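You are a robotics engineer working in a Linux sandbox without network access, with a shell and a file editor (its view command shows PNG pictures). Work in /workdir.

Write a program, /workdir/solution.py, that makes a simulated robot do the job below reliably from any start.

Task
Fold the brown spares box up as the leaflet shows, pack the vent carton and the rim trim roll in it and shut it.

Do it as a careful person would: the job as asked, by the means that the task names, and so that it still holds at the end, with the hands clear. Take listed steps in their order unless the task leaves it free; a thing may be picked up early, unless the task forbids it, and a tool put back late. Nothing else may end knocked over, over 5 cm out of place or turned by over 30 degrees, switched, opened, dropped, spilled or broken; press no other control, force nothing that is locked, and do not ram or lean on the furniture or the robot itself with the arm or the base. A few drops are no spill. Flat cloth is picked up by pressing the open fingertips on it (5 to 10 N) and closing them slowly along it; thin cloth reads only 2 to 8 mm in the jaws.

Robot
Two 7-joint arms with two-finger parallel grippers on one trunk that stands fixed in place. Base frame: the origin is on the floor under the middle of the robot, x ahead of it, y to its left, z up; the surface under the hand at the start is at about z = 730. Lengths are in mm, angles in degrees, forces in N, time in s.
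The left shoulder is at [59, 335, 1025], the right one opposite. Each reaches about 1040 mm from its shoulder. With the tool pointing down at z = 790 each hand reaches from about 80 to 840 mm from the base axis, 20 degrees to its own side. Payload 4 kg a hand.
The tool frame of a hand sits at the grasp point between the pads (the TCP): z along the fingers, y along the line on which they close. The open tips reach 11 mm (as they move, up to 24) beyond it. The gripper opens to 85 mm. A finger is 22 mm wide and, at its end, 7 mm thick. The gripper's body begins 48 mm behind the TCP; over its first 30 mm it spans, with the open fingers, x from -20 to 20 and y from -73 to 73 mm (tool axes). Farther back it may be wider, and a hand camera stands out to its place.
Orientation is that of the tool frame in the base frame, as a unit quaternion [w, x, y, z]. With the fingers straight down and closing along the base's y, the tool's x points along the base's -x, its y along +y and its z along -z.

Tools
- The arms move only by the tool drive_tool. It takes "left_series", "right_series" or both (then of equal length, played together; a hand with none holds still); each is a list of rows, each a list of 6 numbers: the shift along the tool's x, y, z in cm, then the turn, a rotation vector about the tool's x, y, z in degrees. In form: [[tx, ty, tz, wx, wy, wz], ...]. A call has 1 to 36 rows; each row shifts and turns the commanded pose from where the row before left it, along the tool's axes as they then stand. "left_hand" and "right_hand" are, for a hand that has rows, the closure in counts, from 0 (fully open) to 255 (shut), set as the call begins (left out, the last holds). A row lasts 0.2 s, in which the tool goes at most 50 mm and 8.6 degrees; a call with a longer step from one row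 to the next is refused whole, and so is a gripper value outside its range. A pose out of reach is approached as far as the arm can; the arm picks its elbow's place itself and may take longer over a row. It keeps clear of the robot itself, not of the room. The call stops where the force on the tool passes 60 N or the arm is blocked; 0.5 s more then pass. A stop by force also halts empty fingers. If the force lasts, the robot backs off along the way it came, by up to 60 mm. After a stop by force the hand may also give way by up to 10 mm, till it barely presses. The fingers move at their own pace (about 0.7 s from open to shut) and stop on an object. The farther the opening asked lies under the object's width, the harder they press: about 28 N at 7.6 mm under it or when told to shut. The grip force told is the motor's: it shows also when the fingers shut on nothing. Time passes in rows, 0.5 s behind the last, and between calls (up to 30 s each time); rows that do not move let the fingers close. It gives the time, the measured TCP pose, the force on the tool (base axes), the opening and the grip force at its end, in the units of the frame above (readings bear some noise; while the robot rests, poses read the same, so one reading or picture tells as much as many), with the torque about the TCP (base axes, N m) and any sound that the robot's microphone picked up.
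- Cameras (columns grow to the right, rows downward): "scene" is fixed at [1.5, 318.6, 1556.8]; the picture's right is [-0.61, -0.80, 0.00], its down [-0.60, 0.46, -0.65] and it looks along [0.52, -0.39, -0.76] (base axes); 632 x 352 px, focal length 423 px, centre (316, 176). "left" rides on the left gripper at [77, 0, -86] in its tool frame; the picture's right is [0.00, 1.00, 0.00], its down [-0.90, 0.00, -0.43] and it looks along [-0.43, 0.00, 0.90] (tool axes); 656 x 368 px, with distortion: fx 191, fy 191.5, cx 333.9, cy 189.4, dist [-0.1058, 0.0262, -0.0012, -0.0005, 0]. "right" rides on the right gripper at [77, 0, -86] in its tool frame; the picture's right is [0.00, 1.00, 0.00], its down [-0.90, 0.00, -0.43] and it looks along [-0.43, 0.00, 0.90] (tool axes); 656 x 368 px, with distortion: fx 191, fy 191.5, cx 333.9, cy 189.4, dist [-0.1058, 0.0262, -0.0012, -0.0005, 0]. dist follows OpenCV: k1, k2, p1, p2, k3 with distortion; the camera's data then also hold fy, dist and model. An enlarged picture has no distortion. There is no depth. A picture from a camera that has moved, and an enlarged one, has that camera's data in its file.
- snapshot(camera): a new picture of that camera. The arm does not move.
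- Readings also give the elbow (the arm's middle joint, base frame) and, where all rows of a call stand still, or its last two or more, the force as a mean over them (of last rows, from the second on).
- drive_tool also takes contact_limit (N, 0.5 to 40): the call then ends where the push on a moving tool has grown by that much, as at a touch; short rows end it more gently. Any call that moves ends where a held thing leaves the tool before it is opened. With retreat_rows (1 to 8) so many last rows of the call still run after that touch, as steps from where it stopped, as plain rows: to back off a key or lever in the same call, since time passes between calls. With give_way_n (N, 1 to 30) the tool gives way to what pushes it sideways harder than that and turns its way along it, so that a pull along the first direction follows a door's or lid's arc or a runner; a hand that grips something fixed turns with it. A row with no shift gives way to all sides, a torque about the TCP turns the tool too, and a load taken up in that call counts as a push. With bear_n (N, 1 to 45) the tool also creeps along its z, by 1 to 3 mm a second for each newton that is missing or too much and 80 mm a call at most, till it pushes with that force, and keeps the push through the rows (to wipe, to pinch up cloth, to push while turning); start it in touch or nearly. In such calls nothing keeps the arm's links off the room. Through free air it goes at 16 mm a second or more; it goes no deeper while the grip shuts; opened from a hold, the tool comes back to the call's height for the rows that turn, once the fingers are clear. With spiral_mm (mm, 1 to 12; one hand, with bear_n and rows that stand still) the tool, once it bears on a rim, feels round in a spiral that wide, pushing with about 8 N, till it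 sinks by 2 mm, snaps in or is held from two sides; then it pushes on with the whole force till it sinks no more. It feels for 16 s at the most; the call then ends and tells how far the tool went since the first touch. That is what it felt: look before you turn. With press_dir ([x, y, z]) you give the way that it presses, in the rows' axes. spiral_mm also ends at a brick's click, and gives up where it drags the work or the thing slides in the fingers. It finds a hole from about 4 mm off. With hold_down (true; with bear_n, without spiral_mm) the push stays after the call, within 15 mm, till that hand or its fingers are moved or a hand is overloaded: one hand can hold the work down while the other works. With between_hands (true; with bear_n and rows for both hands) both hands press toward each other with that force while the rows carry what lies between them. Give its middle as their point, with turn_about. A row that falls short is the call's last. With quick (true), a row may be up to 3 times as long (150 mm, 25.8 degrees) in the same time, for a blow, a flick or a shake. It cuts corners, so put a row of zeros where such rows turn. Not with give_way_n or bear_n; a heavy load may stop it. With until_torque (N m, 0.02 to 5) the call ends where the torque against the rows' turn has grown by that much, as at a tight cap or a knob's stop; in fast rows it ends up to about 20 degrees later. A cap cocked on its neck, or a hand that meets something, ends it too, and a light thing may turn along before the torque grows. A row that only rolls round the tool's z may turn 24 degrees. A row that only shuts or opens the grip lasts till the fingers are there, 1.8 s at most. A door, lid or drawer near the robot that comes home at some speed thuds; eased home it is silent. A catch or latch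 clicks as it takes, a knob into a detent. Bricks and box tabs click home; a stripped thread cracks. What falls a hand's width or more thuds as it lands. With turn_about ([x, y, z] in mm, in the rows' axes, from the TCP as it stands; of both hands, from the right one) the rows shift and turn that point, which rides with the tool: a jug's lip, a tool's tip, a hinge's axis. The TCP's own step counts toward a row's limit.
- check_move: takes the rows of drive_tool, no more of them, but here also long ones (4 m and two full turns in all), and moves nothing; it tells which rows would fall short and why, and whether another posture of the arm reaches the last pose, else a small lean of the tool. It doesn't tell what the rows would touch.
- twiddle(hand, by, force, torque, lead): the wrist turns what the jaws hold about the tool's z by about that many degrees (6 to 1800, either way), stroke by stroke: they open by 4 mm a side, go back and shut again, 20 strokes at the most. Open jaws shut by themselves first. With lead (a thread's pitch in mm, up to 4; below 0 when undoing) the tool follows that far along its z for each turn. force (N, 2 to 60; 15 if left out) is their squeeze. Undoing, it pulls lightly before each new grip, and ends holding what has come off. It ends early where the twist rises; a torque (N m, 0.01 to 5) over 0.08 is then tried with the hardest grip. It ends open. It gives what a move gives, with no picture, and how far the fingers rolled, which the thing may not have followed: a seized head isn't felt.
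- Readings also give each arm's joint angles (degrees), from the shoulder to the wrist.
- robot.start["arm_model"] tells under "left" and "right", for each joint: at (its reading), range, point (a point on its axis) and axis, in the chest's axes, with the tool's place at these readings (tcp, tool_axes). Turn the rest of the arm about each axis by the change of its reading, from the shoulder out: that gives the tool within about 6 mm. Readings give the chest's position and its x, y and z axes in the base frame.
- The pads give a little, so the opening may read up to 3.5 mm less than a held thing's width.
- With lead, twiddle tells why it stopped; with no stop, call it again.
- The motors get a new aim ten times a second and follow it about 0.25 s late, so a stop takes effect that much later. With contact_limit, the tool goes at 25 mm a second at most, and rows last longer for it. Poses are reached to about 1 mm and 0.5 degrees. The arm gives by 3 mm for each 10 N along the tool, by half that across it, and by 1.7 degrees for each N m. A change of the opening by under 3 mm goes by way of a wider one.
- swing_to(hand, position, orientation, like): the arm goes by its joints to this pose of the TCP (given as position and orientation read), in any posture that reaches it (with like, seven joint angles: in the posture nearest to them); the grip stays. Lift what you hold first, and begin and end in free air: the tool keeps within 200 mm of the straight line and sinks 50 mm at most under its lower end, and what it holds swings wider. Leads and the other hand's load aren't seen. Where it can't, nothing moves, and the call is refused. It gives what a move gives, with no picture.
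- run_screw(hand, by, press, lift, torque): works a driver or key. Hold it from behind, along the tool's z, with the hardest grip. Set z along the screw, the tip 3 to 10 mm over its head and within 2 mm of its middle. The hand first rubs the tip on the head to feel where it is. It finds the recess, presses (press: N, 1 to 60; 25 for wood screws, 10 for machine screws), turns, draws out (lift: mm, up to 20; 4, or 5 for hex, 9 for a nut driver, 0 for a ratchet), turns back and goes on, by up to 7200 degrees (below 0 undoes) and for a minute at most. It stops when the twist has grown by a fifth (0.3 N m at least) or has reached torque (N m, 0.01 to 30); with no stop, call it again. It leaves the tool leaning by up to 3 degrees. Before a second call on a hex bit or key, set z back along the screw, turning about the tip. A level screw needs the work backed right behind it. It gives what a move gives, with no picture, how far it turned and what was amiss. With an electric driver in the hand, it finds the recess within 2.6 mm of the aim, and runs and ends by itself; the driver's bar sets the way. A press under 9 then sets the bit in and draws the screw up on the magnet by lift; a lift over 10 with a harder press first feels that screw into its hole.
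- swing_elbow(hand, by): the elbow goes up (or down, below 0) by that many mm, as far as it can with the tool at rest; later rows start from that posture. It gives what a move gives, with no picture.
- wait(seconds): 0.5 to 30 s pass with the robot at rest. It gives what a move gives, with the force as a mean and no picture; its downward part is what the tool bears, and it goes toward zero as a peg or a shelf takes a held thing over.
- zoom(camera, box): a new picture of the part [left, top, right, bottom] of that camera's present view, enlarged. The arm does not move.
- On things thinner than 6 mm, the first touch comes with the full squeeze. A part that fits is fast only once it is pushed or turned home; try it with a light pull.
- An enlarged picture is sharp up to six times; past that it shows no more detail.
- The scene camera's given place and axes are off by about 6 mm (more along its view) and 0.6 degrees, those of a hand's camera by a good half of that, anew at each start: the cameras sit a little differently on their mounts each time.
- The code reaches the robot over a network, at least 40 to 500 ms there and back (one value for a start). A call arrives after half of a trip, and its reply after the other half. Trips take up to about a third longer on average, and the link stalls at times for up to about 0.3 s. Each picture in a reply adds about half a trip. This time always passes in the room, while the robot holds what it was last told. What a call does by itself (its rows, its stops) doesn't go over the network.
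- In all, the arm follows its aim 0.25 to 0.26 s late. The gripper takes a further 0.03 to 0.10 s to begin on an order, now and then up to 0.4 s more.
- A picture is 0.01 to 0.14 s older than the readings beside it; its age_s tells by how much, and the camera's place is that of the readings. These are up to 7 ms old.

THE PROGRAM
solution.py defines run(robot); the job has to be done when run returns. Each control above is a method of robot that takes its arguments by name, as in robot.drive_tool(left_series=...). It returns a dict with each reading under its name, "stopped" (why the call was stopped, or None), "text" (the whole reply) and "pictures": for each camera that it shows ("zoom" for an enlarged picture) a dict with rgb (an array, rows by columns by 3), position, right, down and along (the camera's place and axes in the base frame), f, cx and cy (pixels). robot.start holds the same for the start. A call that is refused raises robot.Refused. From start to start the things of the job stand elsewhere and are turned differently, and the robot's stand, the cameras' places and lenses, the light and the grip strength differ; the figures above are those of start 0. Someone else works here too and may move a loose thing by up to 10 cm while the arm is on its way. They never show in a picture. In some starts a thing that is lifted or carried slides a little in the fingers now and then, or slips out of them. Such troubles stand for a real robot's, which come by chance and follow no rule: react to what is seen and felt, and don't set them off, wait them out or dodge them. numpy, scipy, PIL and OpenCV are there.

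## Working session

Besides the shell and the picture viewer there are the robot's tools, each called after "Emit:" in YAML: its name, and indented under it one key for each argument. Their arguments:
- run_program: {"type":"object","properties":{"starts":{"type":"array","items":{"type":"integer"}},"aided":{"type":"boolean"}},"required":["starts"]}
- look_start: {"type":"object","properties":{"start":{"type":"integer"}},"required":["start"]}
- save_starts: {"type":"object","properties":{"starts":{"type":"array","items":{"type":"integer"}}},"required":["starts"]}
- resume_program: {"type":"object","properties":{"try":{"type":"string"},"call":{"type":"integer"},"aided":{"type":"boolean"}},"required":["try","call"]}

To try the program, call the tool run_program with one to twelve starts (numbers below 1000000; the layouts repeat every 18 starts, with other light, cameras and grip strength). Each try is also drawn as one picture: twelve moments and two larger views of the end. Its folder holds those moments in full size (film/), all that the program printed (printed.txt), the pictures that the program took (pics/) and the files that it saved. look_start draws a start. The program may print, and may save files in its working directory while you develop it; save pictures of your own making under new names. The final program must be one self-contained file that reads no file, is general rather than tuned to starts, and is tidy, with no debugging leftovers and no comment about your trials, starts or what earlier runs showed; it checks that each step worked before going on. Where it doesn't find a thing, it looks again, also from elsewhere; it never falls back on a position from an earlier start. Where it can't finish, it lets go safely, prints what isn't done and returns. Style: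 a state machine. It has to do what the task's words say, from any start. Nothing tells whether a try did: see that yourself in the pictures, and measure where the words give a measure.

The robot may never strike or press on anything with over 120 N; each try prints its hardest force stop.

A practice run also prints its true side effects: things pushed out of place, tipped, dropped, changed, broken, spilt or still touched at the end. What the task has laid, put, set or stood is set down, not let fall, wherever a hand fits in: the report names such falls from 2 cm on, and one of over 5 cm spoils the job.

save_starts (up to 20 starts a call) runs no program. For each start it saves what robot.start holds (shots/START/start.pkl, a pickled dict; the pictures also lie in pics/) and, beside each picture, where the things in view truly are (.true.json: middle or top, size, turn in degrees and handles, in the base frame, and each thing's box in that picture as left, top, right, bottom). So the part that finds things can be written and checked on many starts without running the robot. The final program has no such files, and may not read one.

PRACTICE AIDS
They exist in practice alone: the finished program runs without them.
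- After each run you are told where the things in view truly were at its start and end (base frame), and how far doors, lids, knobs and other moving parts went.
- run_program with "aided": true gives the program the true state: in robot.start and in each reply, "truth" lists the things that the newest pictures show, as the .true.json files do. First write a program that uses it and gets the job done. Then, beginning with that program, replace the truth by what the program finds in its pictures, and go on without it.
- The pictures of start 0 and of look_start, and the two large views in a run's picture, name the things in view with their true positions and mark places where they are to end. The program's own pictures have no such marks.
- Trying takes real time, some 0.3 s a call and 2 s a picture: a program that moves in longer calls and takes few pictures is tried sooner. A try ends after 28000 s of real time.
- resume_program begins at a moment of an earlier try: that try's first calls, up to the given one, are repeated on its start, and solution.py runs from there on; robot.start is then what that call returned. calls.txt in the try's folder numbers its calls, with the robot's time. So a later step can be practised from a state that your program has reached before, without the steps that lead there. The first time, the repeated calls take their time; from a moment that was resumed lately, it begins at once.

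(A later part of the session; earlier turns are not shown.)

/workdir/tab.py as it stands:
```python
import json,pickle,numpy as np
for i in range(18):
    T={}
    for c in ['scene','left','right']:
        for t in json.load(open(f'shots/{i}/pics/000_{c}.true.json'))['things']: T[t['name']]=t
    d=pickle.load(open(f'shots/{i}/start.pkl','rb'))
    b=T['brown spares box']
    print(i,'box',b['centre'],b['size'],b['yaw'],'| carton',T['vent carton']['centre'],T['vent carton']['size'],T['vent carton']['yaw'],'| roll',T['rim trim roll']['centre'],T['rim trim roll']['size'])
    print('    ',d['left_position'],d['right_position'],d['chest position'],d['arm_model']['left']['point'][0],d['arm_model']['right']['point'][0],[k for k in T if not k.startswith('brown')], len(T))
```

```bash
cd /workdir; cat dev/ops.py
```

```text
def give(b,h,p,R,F):
    """deflection of the tool (box frame) under the force F on its tip"""
    pw,Rw=b.T(p,R); q,_=b.arm[h].ik(pw,Rw,pref=np.array(b.last[h+'_joint angles']),n=10); p1,R1,P,A=b.arm[h].fk(q)
    J=np.cross(A,p1+24*R1[:,2]-P); Jc=np.cross(A,p1-P); k=np.array([1000]*4+[480]*3)*1e3
    C=Jc.T@(J/k[:,None])+Rw@np.diag([.14,.14,.31])@Rw.T
    return b.B.T@C@b.B@np.array(F,float)
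def hold(b,h,xy,cam,toward,Fz=38,push=(0,0),lean=28):
    R=ori(cam,lean,toward); p=V(*xy,3.2)
    b.mv(h,[p+(0,0,60),p+(0,0,15)],R,grip=255,step=25)
    b.mv(h,[p+(0,0,3),p-give(b,h,p,R,(-push[0],-push[1],Fz))],R,step=7); b.rep('hold',h); b.held=(h,b.tip(h),p,R)
def unhold(b,up=70):
    h,t,p,R=b.held; q=b.tip(h)
    b.mv(h,[q+(0,0,3),q+(0,0,up)],step=15)
def follow(b):
    h,t,p,R=b.held; d=b.tip(h)-t; d[2]=0; b.O=b.O+b.B@d; b.held=(h,b.tip(h),p,R); return d
def fold(b,h,hinge,out,L,R,top,half=11,Fpress=16,tag='',dwell=0):
    """hinge: xy of the hinge point; out: unit xy toward the flap's free edge"""
    o=V(*out,0); H=V(*hinge,0)
    def P(th,r,up=0):
        c,s=cs(th); return H+o*(r*c+half)+Z*(r*s+up)
    C=np.array([give(b,h,P(0,L),R,e) for e in np.eye(3)]).T
    def F(th,fr,ft=3):
        c,s=cs(th); return C@(o*(fr*c+ft*s)+Z*(fr*s-ft*c))
    b.mv(h,[P(0,L+7,60),P(0,L+7,10)],R,grip=255,step=30); b.mv(h,P(0,L+7,-1),R,step=6)
    b.mv(h,P(0,L)-C@(o*17+Z*3),R,step=6); b.rep(tag+'preload',h)
    b.mv(h,[P(t,L,-.5)-F(t,16) for t in (10,20,30,35)],R); b.rep(tag+'lift',h)
    b.mv(h,[P(25,L+12),P(0,L+10,1)],R); b.rep(tag+'rest',h); log('  follow',follow(b))
    b.mv(h,[P(0,L,1)-F(0,4,0),P(5,L,-2)-F(5,7,0)]+[P(t,L,-5)-F(t,6) for t in(15,25,35,45)]+[P(t,L-7)-F(t,0,4) for t in range(60,min(top,135)+1,15)],R,step=12); b.rep(tag+'sweep',h)
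    r=L-7
    def meas():
        d=b.tip(h)-H; x,z=d@o-half,d[2]-1.5; return np.degrees(np.arctan2(z,x)+np.arcsin(.4/np.hypot(x,z)))
    b.mv(h,P(top,r,2)-C@(Z*Fpress+o*2),R,step=5); b.rep(tag+f'press {meas():.1f}',h)
    for i in range(3):
        e=top-meas()
        if e<1: break
        b.mv(h,b.ctip(h)+1.2*(P(top,r)-P(top-e,r)),R,step=5); b.rep(tag+f'press {meas():.1f}',h)
    if dwell: b.call('wait',seconds=dwell); b.rep('dwell',h)
    b.mv(h,[P(t,r,6) for t in np.arange(top-5,89,-15)]+[P(70,L+5,8),P(0,L-10,75)],R); b.rep(tag+'rest',h)
def ear(b,h,sx,sy,R,z=14,tag=''):
    H=V(96.5*sx,78.2*sy,z); r=36
    def P(a):
        c,s=cs(a); n=V(s*-1,c,0); m=V(-c,-s,0)   # along the ear; the way it moves (sx=sy=1)
        half=1.5+11*abs(c)+ (6.5*abs(s)); half=max(half,1.5+7.5*abs(c)+12.7*abs(s))
        return H+(n*r-m*half)*V(sx,sy,0)
    return H,P
def ears(b,h,sy,R,top=170):
    for sx in(-1,1):
        H,P=ear(b,h,sx,sy,R)
        b.mv(h,[b.ctip(h)*V(1,1,0)+(0,0,90),P(-55)+(0,0,70),P(-55)],R,grip=255)
        b.mv(h,[P(a) for a in list(range(-40,top-14,15))+[top,top]]); b.rep('ear',h)
        b.mv(h,[P(a) for a in range(top-15,59,-15)]+[P(60)+(0,0,70)]); b.rep('ear rest',h)
def cnt(w): return int(np.clip(np.interp(w,[0,42,85.3],[255,128,0]),0,255))
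def front_up(b,h,R,half=6.5):
    o=Y
    def P(th,r,up=0,y=81.7):
        c,s=cs(th); return V(0,y+r*c+half,r*s+up)
    L=94.8
    C=np.array([give(b,h,P(0,L),R,e) for e in np.eye(3)]).T
    def F(th,fr,ft=2):
        c,s=cs(th); return C@(o*(fr*c+ft*s)+Z*(fr*s-ft*c))
    b.mv(h,[P(0,L+7,80),P(0,L+7,10)],R,step=30,grip=255); b.mv(h,P(0,L+7,-2),R,step=6)
    b.mv(h,P(0,L)-C@(o*14+Z*4),R,step=6); b.rep('preload',h)
    b.mv(h,[P(t,47,-.5,129)-F(t,15) for t in (10,20,30,40,50)],R); b.rep('crease',h)
    b.mv(h,[P(35,62,0,129),P(0,L+15,1)],R); b.rep('rest',h); log('  follow',follow(b))
    b.mv(h,P(0,L-2,1)-F(0,3,0),R,step=6); b.rep('pre2',h)
    for ts in[(6,13,20,27),(34,41,48),(55,62),(69,76),(83,90)]:
        b.mv(h,[P(t,L-3-t*.17,-min(t/3,5))-F(t,max(7-t/10,1),1.5) for t in ts],R); b.rep(f'sweep {ts[-1]}',h)

def begin(robot):
    b=Bot(robot)
    for c in('scene','left','right'): b.call('snapshot',camera=c)
    b.call('wait',seconds=.5); b.frame(); return b

def hold_top(b,h='left',x=0,Fz=20):
    R=ori(180,28,90); p=V(x,80,49.7)
    b.mv(h,[p+(0,0,60),p+(0,0,12)],R,grip=255,step=25)
    b.mv(h,[p+(0,0,3),p-give(b,h,p,R,(0,0,Fz))],R,step=7); b.rep('hold',h); b.held=(h,b.tip(h),p,R)
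def chain(be,th,r):
    c,s=cs(be); C,S=cs(th)
    return V(0,-81.6-44.8*c-r*C-1.5*S,1.5+44.8*s+r*S-1.5*C)
def lid_lift(b,h='right'):
    R=ori(180); half=6.5
    def P(be,th,dr=0,up=0): return chain(be,th,154.7+dr)+V(0,-half,up)
    C=np.array([give(b,h,P(0,0),R,e) for e in np.eye(3)]).T
    def F(th,fr,ft=2):
        c,s=cs(th); return C@(-Y*(fr*c+ft*s)+Z*(fr*s-ft*c))
    b.mv(h,[P(0,0,8,80),P(0,0,8,10)],R,step=30,grip=255); b.mv(h,P(0,0,8,-1),R,step=6)
    b.mv(h,P(0,0)-C@(-Y*8+Z*3),R,step=6); b.rep('preload',h)
    for ts in[(4,8,12),(16,20,25),(30,35,40),(45,50,55)]:
        b.mv(h,[P(0,t,0,-1-t/10)-F(t,8-t/10) for t in ts],R); b.rep(f'lift {ts[-1]}',h)
def lid_pinch(b,h='right',top=70,tilt=.6):
    R=ori(180)
    b.mv(h,[(0,-277,80),(0,-277,14)],R,grip=cnt(30),step=30); b.mv(h,(0,-279,16),R,grip=255); b.mv(h,(0,-279,16),R); b.rep('pinch',h)
    for ts in np.array_split(np.arange(5,top+1,5),4):
        way=[]
        for t in ts:
            R=ori(180,t*tilt,90); way.append(b.T(chain(t*.5,t,153.2)+V(0,0,0)-R[:,2]*14.5+1.5*V(0,*cs(t)[::-1]),R))
        b.run({h:way}); b.rep(f'lift {t}',h)
def handcloud():
    P=[]
    def box(x0,x1,y0,y1,z0,z1):
        g=[np.linspace(a,b,max(2,int((b-a)/8)+2)) for a,b in((x0,x1),(y0,y1),(z0,z1))]
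        P.append(np.stack(np.meshgrid(*g),-1).reshape(-1,3))
    box(-11,11,-6.5,6.5,-13,24); box(-7.5,7.5,-12.7,12.7,-10,18)
    for z,y in((-15,24),(-22,33),(-35,42),(-50,54),(-62,62),(-75,55)): box(-19,19,-y,y,z-4,z+4)
    for z in np.arange(-48,-330,-10):
        r=37.5 if z>-135 else 47
        P.append(np.array([(r*np.cos(a),r*np.sin(a),z) for a in np.arange(0,6.28,.25)]))
    box(-55,-35,-20,20,-130,-90); box(35,99,-16,16,-116,-83); box(35,80,-47,47,-170,-135)
    return np.vstack(P)
def gap(a,b):
    from scipy.spatial import cKDTree
    H=handcloud(); A=a[0]+(H-(0,0,24))@a[1].T; B=b[0]+(H-(0,0,24))@b[1].T
    d,i=cKDTree(A).query(B); return d.min()
def anchor(b,h='left',x=-30,Fz=25):
    R=ori(180,65,90); p=V(x,77,53.7)
    b.mv(h,[p+(0,0,15)],R,grip=255,step=25)
    b.mv(h,[p+(0,0,3),p-give(b,h,p,R,(0,0,Fz))],R,step=7); b.rep('hold',h); b.held=(h,b.tip(h),p,R)
def lid_pinch(b,h='right',top=105,tilt=.3):
    R=ori(180)
    b.mv(h,[(0,-290,80),(0,-288,14)],R,grip=cnt(50),step=30); b.mv(h,(0,-279,16),R,grip=255); b.mv(h,(0,-279,16),R); b.rep('pinch',h)
    for ts in np.array_split(np.arange(5,top+1,5),5):
        way=[]
        for t in ts:
            R=ori(180,t*tilt,90); be=min(90,t*.85); way.append(b.T(chain(be,t,153.2)-R[:,2]*14.5+1.5*V(0,*cs(t)[::-1]),R))
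        b.run({h:way}); b.rep(f'lift {t}',h)
    log('UP',b.n)
    for ts in [(95,85,75,65,55,45)]:
        way=[]
        for t in ts:
            R=ori(180,t*tilt,90); be=min(90,t*.9); way.append(b.T(chain(be,t,153.2)-R[:,2]*14.5+1.5*V(0,*cs(t)[::-1]),R))
        b.run({h:way}); b.rep(f'lift {t}',h)
    b.mv(h,b.ctip(h),grip=cnt(40)); b.mv(h,b.ctip(h)+(0,0,60)); b.rep('free',h); log('FREE',b.n)
def flap_pt(al,phi,r):
    """outer face of the flap, lid open by al"""
    c,s=cs(al); C,S=cs(al-phi)
    return V(0,-81.6+153.2*c+r*C-1.5*S,46.3+153.2*s+r*S+1.5*C)
def back_up(b,h='right',top=100,tilt=.4,dwell=5):
    R=ori(180)
    b.mv(h,[(0,-290,80),(0,-288,14)],R,grip=cnt(50),step=30); b.mv(h,(0,-279,16),R,grip=255); b.mv(h,(0,-279,16),R); b.rep('pinch',h)
    def T(t):
        R=ori(180,t*tilt,90); be=min(90,t*.9); return b.T(chain(be,t,153.7)-R[:,2]*14.5+1.5*V(0,*cs(t)[::-1]),R)
    for ts in np.array_split(np.arange(5,top+1,5),4):
        b.run({h:[T(t) for t in ts]}); b.rep(f'lift {ts[-1]}',h)
    b.call('wait',seconds=dwell); b.rep('dwell',h)
    b.run({h:[T(t) for t in range(top-10,44,-10)]}); b.rep('back',h)
    b.mv(h,b.ctip(h),grip=cnt(40)); b.mv(h,b.ctip(h)-50*(b.B.T@b.cmd[h][1])[:,2]); b.rep('free',h); log('FREE',b.n)
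def sweep(b,h='right',x=30,end=155):
    b.mv(h,[(x,-290,230),(x,-290,115)],ori(180),grip=255)
    for th in(40,50,60,70,80,90):
        b.mv(h,chain(min(90,th*.85),th,154.7)+V(x,-10,-18),ori(180),step=15); b.rep(f'sweep {th}',h)
    for th in list(range(100,end,10))+[end]:
        be=min(90,76+(th-90)*.5)
        b.mv(h,chain(be,th,135)+V(x,-6.5,0),ori(180)); b.rep(f'sweep {th}',h)
def sweep(b,h='right',x=30,end=155):
    R=ori(270)
    b.mv(h,[(x,-290,230),(x,-290,120)],R,grip=255)
    b.mv(h,[chain(min(90,th*.9),th,154.7)+V(x,-11,-18) for th in(45,55,65,75,85)],R,step=15); b.rep(f'sweep',h)
    b.mv(h,[chain(min(90,th*.9),th,135)+V(x,-11,0) for th in(95,105,115,125,135)],R,step=15); b.rep(f'sweep',h)
    for th in(145,end):
        b.mv(h,chain(90,th,135)+V(x,-11,0),ori(270,(th-135)/2,0)); b.rep(f'sweep {th}',h)
def tuck(b,h='right',x=30,rf=22):
    R=ori(270,10,0); e=V(x,11,1)
    c=flap_pt(25,53,0)
    b.mv(h,[c+V(x,-11,2),c+e+V(0,0,1)],R,step=10); b.rep('corner',h)
    b.mv(h,flap_pt(25,53,rf)+e,R,step=10); b.rep('on flap',h)
    C=np.array([give(b,h,c,R,k) for k in np.eye(3)]).T
    for al,ph,f in((24,65,1.5),(22,78,3.5),(20,90,5),(18,100,6),(16,104,6.5),(13,103,6.5),(10,100,6.5)):
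        b.mv(h,flap_pt(al,ph,rf)+e-C@V(0,f,1.5),R,step=5); b.rep(f'tuck {al} {ph}',h)
    log('TUCKED',b.n); b.zoomat((0,40,50),150)
    t=b.tip(h); b.mv(h,[t+(0,4,1),t+(0,6,40)],step=8); b.rep('off',h)
def press(b,h='right',x=30):
    R=ori(270,10,0)
    b.mv(h,[(x,45,90)],R)
    for z in(65,58,52,48,45): b.mv(h,(x,45,z),R,step=5); b.rep(f'press {z}',h)
RA=ori(270,84,90)
def anchor(b,h='left',x=-18,Fz=30):
    R=RA; p=V(x,74,59)
    b.mv(h,[p+(0,0,15)],R,grip=255,step=25)
    b.mv(h,[p+(0,0,3),p-give(b,h,p,R,(0,0,Fz))],R,step=7); b.rep('hold',h); b.held=(h,b.tip(h),p,R)
def tuck(b,h='right',x=30,rf=22):
    R=ori(270,10,0); e=V(x,11,1)
    c=flap_pt(31,50,0)
    b.mv(h,[c+V(x,-11,2),c+e+V(0,0,1)],R,step=10); b.rep('corner',h)
    b.mv(h,flap_pt(31,50,rf-2)+e,R,step=10); b.rep('on flap',h)
    C=np.array([give(b,h,c,R,k) for k in np.eye(3)]).T
    for al,ph,f,lag in((30,60,1.5,6),(29,75,3.5,6),(28,88,5,6),(26,98,6,6),(22,100,6.5,5),(17,100,6.5,4),(13,99,6.5,4),(10,97,6.5,3)):
        b.mv(h,flap_pt(al,ph,rf)+e-Y*lag-C@V(0,f,1.5),R,step=5); b.rep(f'tuck {al} {ph}',h)
    log('TUCKED',b.n); b.zoomat((0,40,50),150)
    t=b.tip(h); b.mv(h,[t+(0,4,1),t+(0,6,40)],step=8); b.rep('off',h)
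```

```bash
cd /workdir; for r in 016 020 022 028 030; do d=$(ls -d runs/${r}_*); echo "=== $d"; sed -n '/^def repress/,$p;' $d/solution.py | head -0; awk '/^def run\(robot\)/{f=1} f' $d/solution.py; done; sed -n '/^def repress/,/^def run/p' runs/022_start4/solution.py; ls runs; python3 tab.py
```

```text
=== runs/016_start4
def run(robot):
    b=Bot(robot); b.call('snapshot',camera='scene'); b.call('wait',seconds=.5); b.frame()
    b.mv('left',b.tip('left')+(0,0,100)); b.mv('left',(0,200,150)); b.mv('right',(0,-150,150))
    b.swing('right',(0,-80,120),ori(180,28,270)); b.swing('left',(-50,150,120),ori(180))
    hold(b,'right',(0,-45),180,270,Fz=30,push=(0,3))
    h='left';R=ori(180)
    ears(b,h,1,R)
    log('EARS DONE',b.n)
    o=Y;H=V(0,81.7,0);L=94.8
    def P(th,r,up=0,half=6.5):
        c,s=cs(th); return H+o*(r*c+half)+Z*(r*s+up)
    C=np.array([give(b,h,P(0,L),R,e) for e in np.eye(3)]).T
    def F(th,fr,ft=1.2):
        c,s=cs(th); return C@(o*(fr*c+ft*s)+Z*(fr*s-ft*c))
    b.mv(h,[P(0,L+7,80),P(0,L+7,10)],R,step=30); b.mv(h,P(0,L+7,-1),R,step=6)
    b.mv(h,P(0,L)-C@(o*9+Z*3),R,step=6); b.rep('preload',h)
    b.mv(h,[P(t,L-t/10,-.5)-F(t,8) for t in (7,14,21,28)],R); b.rep('lift',h)
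    b.zoomat((0,110,20),140)
    b.mv(h,[P(20,L+15),P(0,L+15,1)],R); b.rep('rest',h); log('  follow',follow(b))
    for ts in[(0,8,16,24,32),(40,48,56),(64,72),(80,88)]:
        b.mv(h,[P(t,L-4-t/12,max(1-t,-12),6.5+min(t/4,6.2)) for t in ts],R); b.rep(f'sweep {ts[-1]}',h)
    b.zoomat((0,90,40),140)
    H2=V(0,77,46.5)
    def Q(el,r):
        c,s=cs(el); return H2+V(0,-r*c+6.5,r*s+1.5)
    for ts in[(85,75),(60,),(45,),(30,),(15,)]:
        b.mv(h,[Q(t,31) for t in ts],R); b.rep(f'top {ts[-1]}',h)
    b.zoomat((0,90,40),140)
    p=b.ctip(h); log('TOP DONE',b.n)
    b.mv(h,[p+(0,11,0),p+(0,22,0),p+(0,22,0)],R,grip=cnt(45),d=22); b.rep('opened',h,22)
    b.zoomat((0,90,40),140)
    for z in(48,40,30,20,10):
        b.mv(h,(0,67.5,z),R,d=22,step=6); b.rep(f'down {z}',h,22)
    b.zoomat((0,90,40),140)
    for w in(36,28,20,14,8,0):
        b.mv(h,[(0,84-max(w,10)/2,7)]*2,R,d=23.5,grip=cnt(w)); b.rep(f'close {w}',h); log(b.last['left_grasp_force'])
    b.zoomat((0,90,40),140)
    b.mv(h,[(0,78,7)]*3,R,grip=cnt(40)); b.mv(h,(0,78,100),step=15); b.rep('released',h)
    b.mv(h,(0,200,150)); unhold(b); b.mv('right',(0,-200,150)); b.rep('end',h); b.zoomat((0,50,20),140)
=== runs/020_start4
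def run(robot):
    b=Bot(robot); b.call('snapshot',camera='scene'); b.call('snapshot',camera='left'); b.call('wait',seconds=.5); b.frame()
    h='left';R=ori(180); b.held=('right',b.tip('right'),0,0);b.swing(h,(0,170,100),R)
    def look(): b.call('snapshot',camera='left')
    front_up(b,h,R)
    if b.ang('FW')<30: return
    look()
    H2=V(0,77,46.5)
    def Q(el,r):
        c,s=cs(el); return H2+V(0,-r*c+6.5,r*s+1.5)
    for ts in[(75,60),(45,),(30,),(15,)]:
        b.mv(h,[Q(t,31) for t in ts],R); b.rep(f'top {ts[-1]}',h)
    look()
    p=b.ctip(h); log('TOP DONE',b.n)
    b.mv(h,[p+(0,11,0),p+(0,22,0),p+(0,22,0)],R,grip=cnt(45),d=22); b.rep('opened',h,22)
    look()
    for z in(48,40,30,20,10):
        b.mv(h,(0,67.5,z),R,d=22,step=6); b.rep(f'down {z}',h,22)
    look()
    for w in(36,28,20,14,8,0):
        b.mv(h,[(0,84-max(w,10)/2,7)]*2,R,d=23.5,grip=cnt(w)); b.rep(f'close {w}',h); log(b.last['left_grasp_force'])
    look()
    b.mv(h,[(0,78,7)]*3,R,grip=cnt(40)); b.mv(h,(0,78,100),step=15); b.rep('released',h);look()
    b.mv(h,(0,200,150)); unhold(b); b.mv('right',(0,-200,150)); b.rep('end',h); look()
=== runs/022_start4
def run(robot):
    b=begin(robot)
    b.swing('left',(40,-209,100),ori(360,28,90)); b.swing('right',(-130,-215,90),ori(180))
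    hold(b,'left',(40,-209),360,90,Fz=25)
    repress(b,'right',(-92,-215),(-1,0),36.5,ori(180),180,5)
    unhold(b)
    b.run({'left':[b.T((0,-80,150),ori(360,28,90))],'right':[b.T((0,-320,150),ori(180))]})
    b.swing('left',(-40,-150,150),ori(180,28,90)); b.swing('right',(150,-215,120),ori(0)); b.frame()
    hold(b,'left',(-40,-209),180,90,Fz=25)
    repress(b,'right',(92,-215),(1,0),36.5,ori(0),180,5)
    unhold(b); b.mv('left',(0,-160,80)); b.mv('right',(0,-330,100)); b.swing('right',(0,-330,100),ori(270)); b.frame()
    hold(b,'left',(0,-160),180,90,push=(0,-8))
    fold(b,'right',(0,-279.6),(0,-1),36.9,ori(270),178,Fpress=6,dwell=5)
    unhold(b); b.mv('left',(0,0,130)); b.zoomat((0,-200,20),300,'left'); b.rep('end','left'); log('CREASED',b.n)
=== runs/028_start4
def run(robot):
    b=begin(robot); h='right'
    b.swing('left',(0,-160,100),ori(180,28,90)); b.swing('right',(0,-330,100),ori(270)); b.frame()
    hold(b,'left',(0,-160),180,90,push=(0,-8))
    fold(b,'right',(0,-279.6),(0,-1),36.9,ori(270),98,Fpress=0)
    unhold(b); b.mv('left',[(0,-100,100),(0,-20,100)]); b.swing('right',(0,-300,100),ori(180)); b.frame()
    hold(b,'left',(0,-20),180,90,Fz=25); back_up(b); unhold(b,100)
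    b.mv('left',(0,80,120)); b.swing('left',(-30,77,110),ori(180,65,90)); b.swing('right',(30,-280,230),ori(270)); b.frame(); log('READY',b.n)
    anchor(b,Fz=28); sweep(b); log('SWEPT',b.n)
    tuck(b); t=b.tip('left'); b.mv('left',[t+(0,0,4),t+(0,60,20)],step=10); b.rep('left off',h)
    press(b); b.mv(h,(30,45,120),step=10); b.rep('free',h); b.call('wait',seconds=10); b.rep('free',h)
    b.zoomat((0,0,50),170)
=== runs/030_start4
def run(robot):
    b=begin(robot); h='right'
    b.swing('left',(-18,74,110),RA); b.swing('right',(0,-280,230),ori(270)); b.frame(); log('READY',b.n, b.last['left_joint angles'])
    anchor(b,Fz=30); sweep(b,x=10,end=149); log('SWEPT',b.n)
    tuck(b,x=18); t=b.tip('left'); b.mv('left',[t+(0,0,4),t+(0,60,20)],step=10); b.rep('left off',h)
    if b.ang('LID')>70:
        press(b,x=0); b.mv(h,(0,45,120),step=10); b.rep('free',h); b.call('wait',seconds=10); b.rep('free',h)
    b.zoomat((0,0,50),170)
def repress(b,h,hinge,out,L,R,top,dwell):
    o=V(*out,0); H=V(*hinge,0)
    def P(th,r,up=0):
        c,s=cs(th); return H+o*(r*c+11)+Z*(r*s+up)
    b.mv(h,[P(50,L,50),P(60,L-7)]+[P(t,L-7) for t in range(75,166,15)]+[P(top,L-7,1)],R); b.rep('press',h)
    b.call('wait',seconds=dwell); b.rep('dwell',h)
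    b.mv(h,[P(t,L-7,6) for t in np.arange(top-5,89,-15)]+[P(70,L+5,8),P(0,L-10,75)],R); b.rep('rest',h)
def run(robot):
002_start0
003_start0
004_start0
005_start0
006_start0
007_start0
008_start0
009_start0
010_start0
011_start0
012_start4
013_start4
014_start4
015_start4
016_start4
017_start4
018_start4
019_start4
020_start4
021_start4
022_start4
023_start4
024_start4
025_start4
026_start4
027_start4
028_start4
029_start4
030_start4
0 box [526.0, -147.0, 731.0] [193.0, 163.0, 3.0] -162.0 | carton [483.0, 134.0, 744.0] [80.0, 48.0, 28.0] -38.0 | roll [363.0, 76.0, 740.0] [56.0, 56.0, 20.0]
     [513.8, 176.6, 1014.3] [498.7, -216.0, 975.7] [-0.1, 0.1, 1024.8] [60.0, 330.0, -128.4] [60.0, -330.0, -128.4] ['vent carton', 'rim trim roll'] 16
1 box [492.0, -99.0, 731.0] [193.0, 163.0, 3.0] -168.0 | carton [487.0, 254.0, 744.0] [80.0, 48.0, 28.0] -104.0 | roll [557.0, 155.0, 740.0] [56.0, 56.0, 20.0]
     [530.0, 334.8, 977.5] [511.7, -182.9, 1017.3] [0.1, 0.1, 1024.8] [60.0, 330.0, -128.4] [60.0, -330.0, -128.4] ['vent carton', 'rim trim roll'] 16
2 box [332.0, -251.0, 731.0] [193.0, 163.0, 3.0] -172.0 | carton [423.0, 69.0, 744.0] [80.0, 48.0, 28.0] -100.0 | roll [508.0, -41.0, 740.0] [56.0, 56.0, 20.0]
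     [538.6, 72.5, 1063.2] [466.9, -418.2, 1051.1] [-0.2, 0.1, 1024.7] [60.0, 330.0, -128.4] [60.0, -330.0, -128.4] ['vent carton', 'rim trim roll', 'spares box leaflet'] 16
3 box [407.0, -40.0, 731.0] [193.0, 163.0, 3.0] 164.0 | carton [268.0, 222.0, 744.0] [80.0, 48.0, 28.0] -85.0 | roll [452.0, 286.0, 740.0] [56.0, 56.0, 20.0]
     [467.8, 276.7, 1042.0] [439.8, -134.0, 1047.3] [0.1, -0.0, 1025.0] [60.0, 330.0, -128.4] [60.0, -330.0, -128.4] ['vent carton', 'rim trim roll', 'spares box leaflet'] 16
4 box [466.0, -7.0, 731.0] [193.0, 163.0, 3.0] 174.0 | carton [385.0, 251.0, 744.0] [80.0, 48.0, 28.0] 99.0 | roll [594.0, 234.0, 740.0] [56.0, 56.0, 20.0]
     [545.2, 309.9, 996.5] [448.6, -101.4, 1061.7] [0.1, 0.2, 1025.0] [60.0, 330.0, -128.4] [60.0, -330.0, -128.4] ['vent carton', 'rim trim roll'] 16
5 box [422.0, -215.0, 731.0] [193.0, 163.0, 3.0] -165.0 | carton [407.0, 72.0, 744.0] [80.0, 48.0, 28.0] 81.0 | roll [270.0, 51.0, 740.0] [56.0, 56.0, 20.0]
     [533.3, 104.5, 1017.4] [484.8, -457.6, 1046.5] [-0.1, -0.2, 1025.0] [60.0, 330.0, -128.4] [60.0, -330.0, -128.4] ['vent carton', 'rim trim roll', 'spares box leaflet'] 16
6 box [477.0, -307.0, 731.0] [193.0, 163.0, 3.0] 35.0 | carton [401.0, 122.0, 744.0] [80.0, 48.0, 28.0] 129.0 | roll [531.0, 2.0, 740.0] [56.0, 56.0, 20.0]
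     [539.1, 69.4, 1061.3] [553.1, -510.0, 968.6] [0.1, -0.1, 1024.8] [60.0, 330.0, -128.4] [60.0, -330.0, -128.4] ['vent carton', 'rim trim roll', 'spares box leaflet'] 16
7 box [531.0, -73.0, 731.0] [193.0, 163.0, 3.0] -168.0 | carton [512.0, 184.0, 744.0] [80.0, 48.0, 28.0] 72.0 | roll [609.0, 172.0, 740.0] [56.0, 56.0, 20.0]
     [536.5, 324.7, 1002.0] [518.3, -163.4, 1005.3] [0.0, -0.1, 1024.8] [60.0, 330.0, -128.4] [60.0, -330.0, -128.4] ['vent carton', 'rim trim roll', 'spares box leaflet'] 16
8 box [406.0, -139.0, 731.0] [193.0, 163.0, 3.0] -164.0 | carton [295.0, 118.0, 744.0] [80.0, 48.0, 28.0] -123.0 | roll [556.0, 107.0, 740.0] [56.0, 56.0, 20.0]
     [497.5, 218.1, 987.0] [505.6, -198.4, 988.1] [-0.1, -0.0, 1024.8] [60.0, 330.0, -128.4] [60.0, -330.0, -128.4] ['vent carton', 'rim trim roll', 'spares box leaflet'] 16
9 box [417.0, -218.0, 731.0] [193.0, 163.0, 3.0] 0.0 | carton [295.0, 208.0, 744.0] [80.0, 48.0, 28.0] -58.0 | roll [468.0, 262.0, 740.0] [56.0, 56.0, 20.0]
     [531.0, 115.4, 970.9] [469.4, -273.7, 1014.9] [-0.1, -0.0, 1024.8] [60.0, 330.0, -128.4] [60.0, -330.0, -128.4] ['vent carton', 'rim trim roll', 'spares box leaflet'] 16
10 box [561.0, -154.0, 731.0] [193.0, 163.0, 3.0] 170.0 | carton [424.0, 91.0, 744.0] [80.0, 48.0, 28.0] -164.0 | roll [709.0, 74.0, 740.0] [56.0, 56.0, 20.0]
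     [526.3, 134.6, 1005.3] [521.2, -332.0, 1008.5] [-0.1, 0.0, 1024.7] [60.0, 330.0, -128.4] [60.0, -330.0, -128.4] ['vent carton', 'rim trim roll'] 16
11 box [594.0, -95.0, 731.0] [193.0, 163.0, 3.0] 157.0 | carton [453.0, 147.0, 744.0] [80.0, 48.0, 28.0] -36.0 | roll [727.0, 183.0, 740.0] [56.0, 56.0, 20.0]
     [497.9, 217.8, 1004.0] [442.2, -125.4, 1044.8] [-0.0, 0.0, 1024.8] [60.0, 330.0, -128.4] [60.0, -330.0, -128.4] ['vent carton', 'rim trim roll'] 16
12 box [549.0, -30.0, 731.0] [193.0, 163.0, 3.0] 173.0 | carton [403.0, 155.0, 744.0] [80.0, 48.0, 28.0] 8.0 | roll [479.0, 242.0, 740.0] [56.0, 56.0, 20.0]
     [474.7, 264.8, 1009.5] [450.4, -92.5, 1058.1] [0.1, 0.1, 1024.7] [60.0, 330.0, -128.4] [60.0, -330.0, -128.4] ['vent carton', 'rim trim roll'] 16
13 box [420.0, -3.0, 731.0] [193.0, 163.0, 3.0] -150.0 | carton [373.0, 298.0, 744.0] [80.0, 48.0, 28.0] -118.0 | roll [576.0, 188.0, 740.0] [56.0, 56.0, 20.0]
     [455.7, 296.4, 1047.6] [375.7, -20.1, 1019.2] [0.1, -0.0, 1024.7] [60.0, 330.0, -128.4] [60.0, -330.0, -128.4] ['vent carton', 'rim trim roll'] 16
14 box [420.0, -48.0, 731.0] [193.0, 163.0, 3.0] -153.0 | carton [434.0, 330.0, 744.0] [80.0, 48.0, 28.0] 114.0 | roll [395.0, 219.0, 740.0] [56.0, 56.0, 20.0]
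     [494.1, 386.1, 985.7] [528.1, -127.1, 1031.9] [-0.2, 0.1, 1024.9] [60.0, 330.0, -128.4] [60.0, -330.0, -128.4] ['vent carton', 'rim trim roll', 'spares box leaflet'] 16
15 box [441.0, -223.0, 731.0] [193.0, 163.0, 3.0] -174.0 | carton [338.0, 181.0, 744.0] [80.0, 48.0, 28.0] -58.0 | roll [475.0, 92.0, 740.0] [56.0, 56.0, 20.0]
     [525.5, 138.8, 989.9] [474.3, -265.9, 1057.7] [-0.1, -0.2, 1024.7] [60.0, 330.0, -128.4] [60.0, -330.0, -128.4] ['vent carton', 'rim trim roll'] 16
16 box [506.0, -81.0, 731.0] [193.0, 163.0, 3.0] 171.0 | carton [434.0, 290.0, 744.0] [80.0, 48.0, 28.0] 63.0 | roll [593.0, 163.0, 740.0] [56.0, 56.0, 20.0]
     [483.5, 248.5, 1003.5] [512.2, -181.9, 1005.2] [-0.1, 0.1, 1024.8] [60.0, 330.0, -128.4] [60.0, -330.0, -128.4] ['vent carton', 'rim trim roll'] 16
17 box [553.0, -139.0, 731.0] [193.0, 163.0, 3.0] -32.0 | carton [411.0, 188.0, 744.0] [80.0, 48.0, 28.0] 5.0 | roll [419.0, 35.0, 740.0] [56.0, 56.0, 20.0]
     [518.7, 162.7, 1019.0] [537.2, -263.4, 998.5] [-0.1, -0.0, 1024.7] [60.0, 330.0, -128.4] [60.0, -330.0, -128.4] ['vent carton', 'rim trim roll'] 16
```

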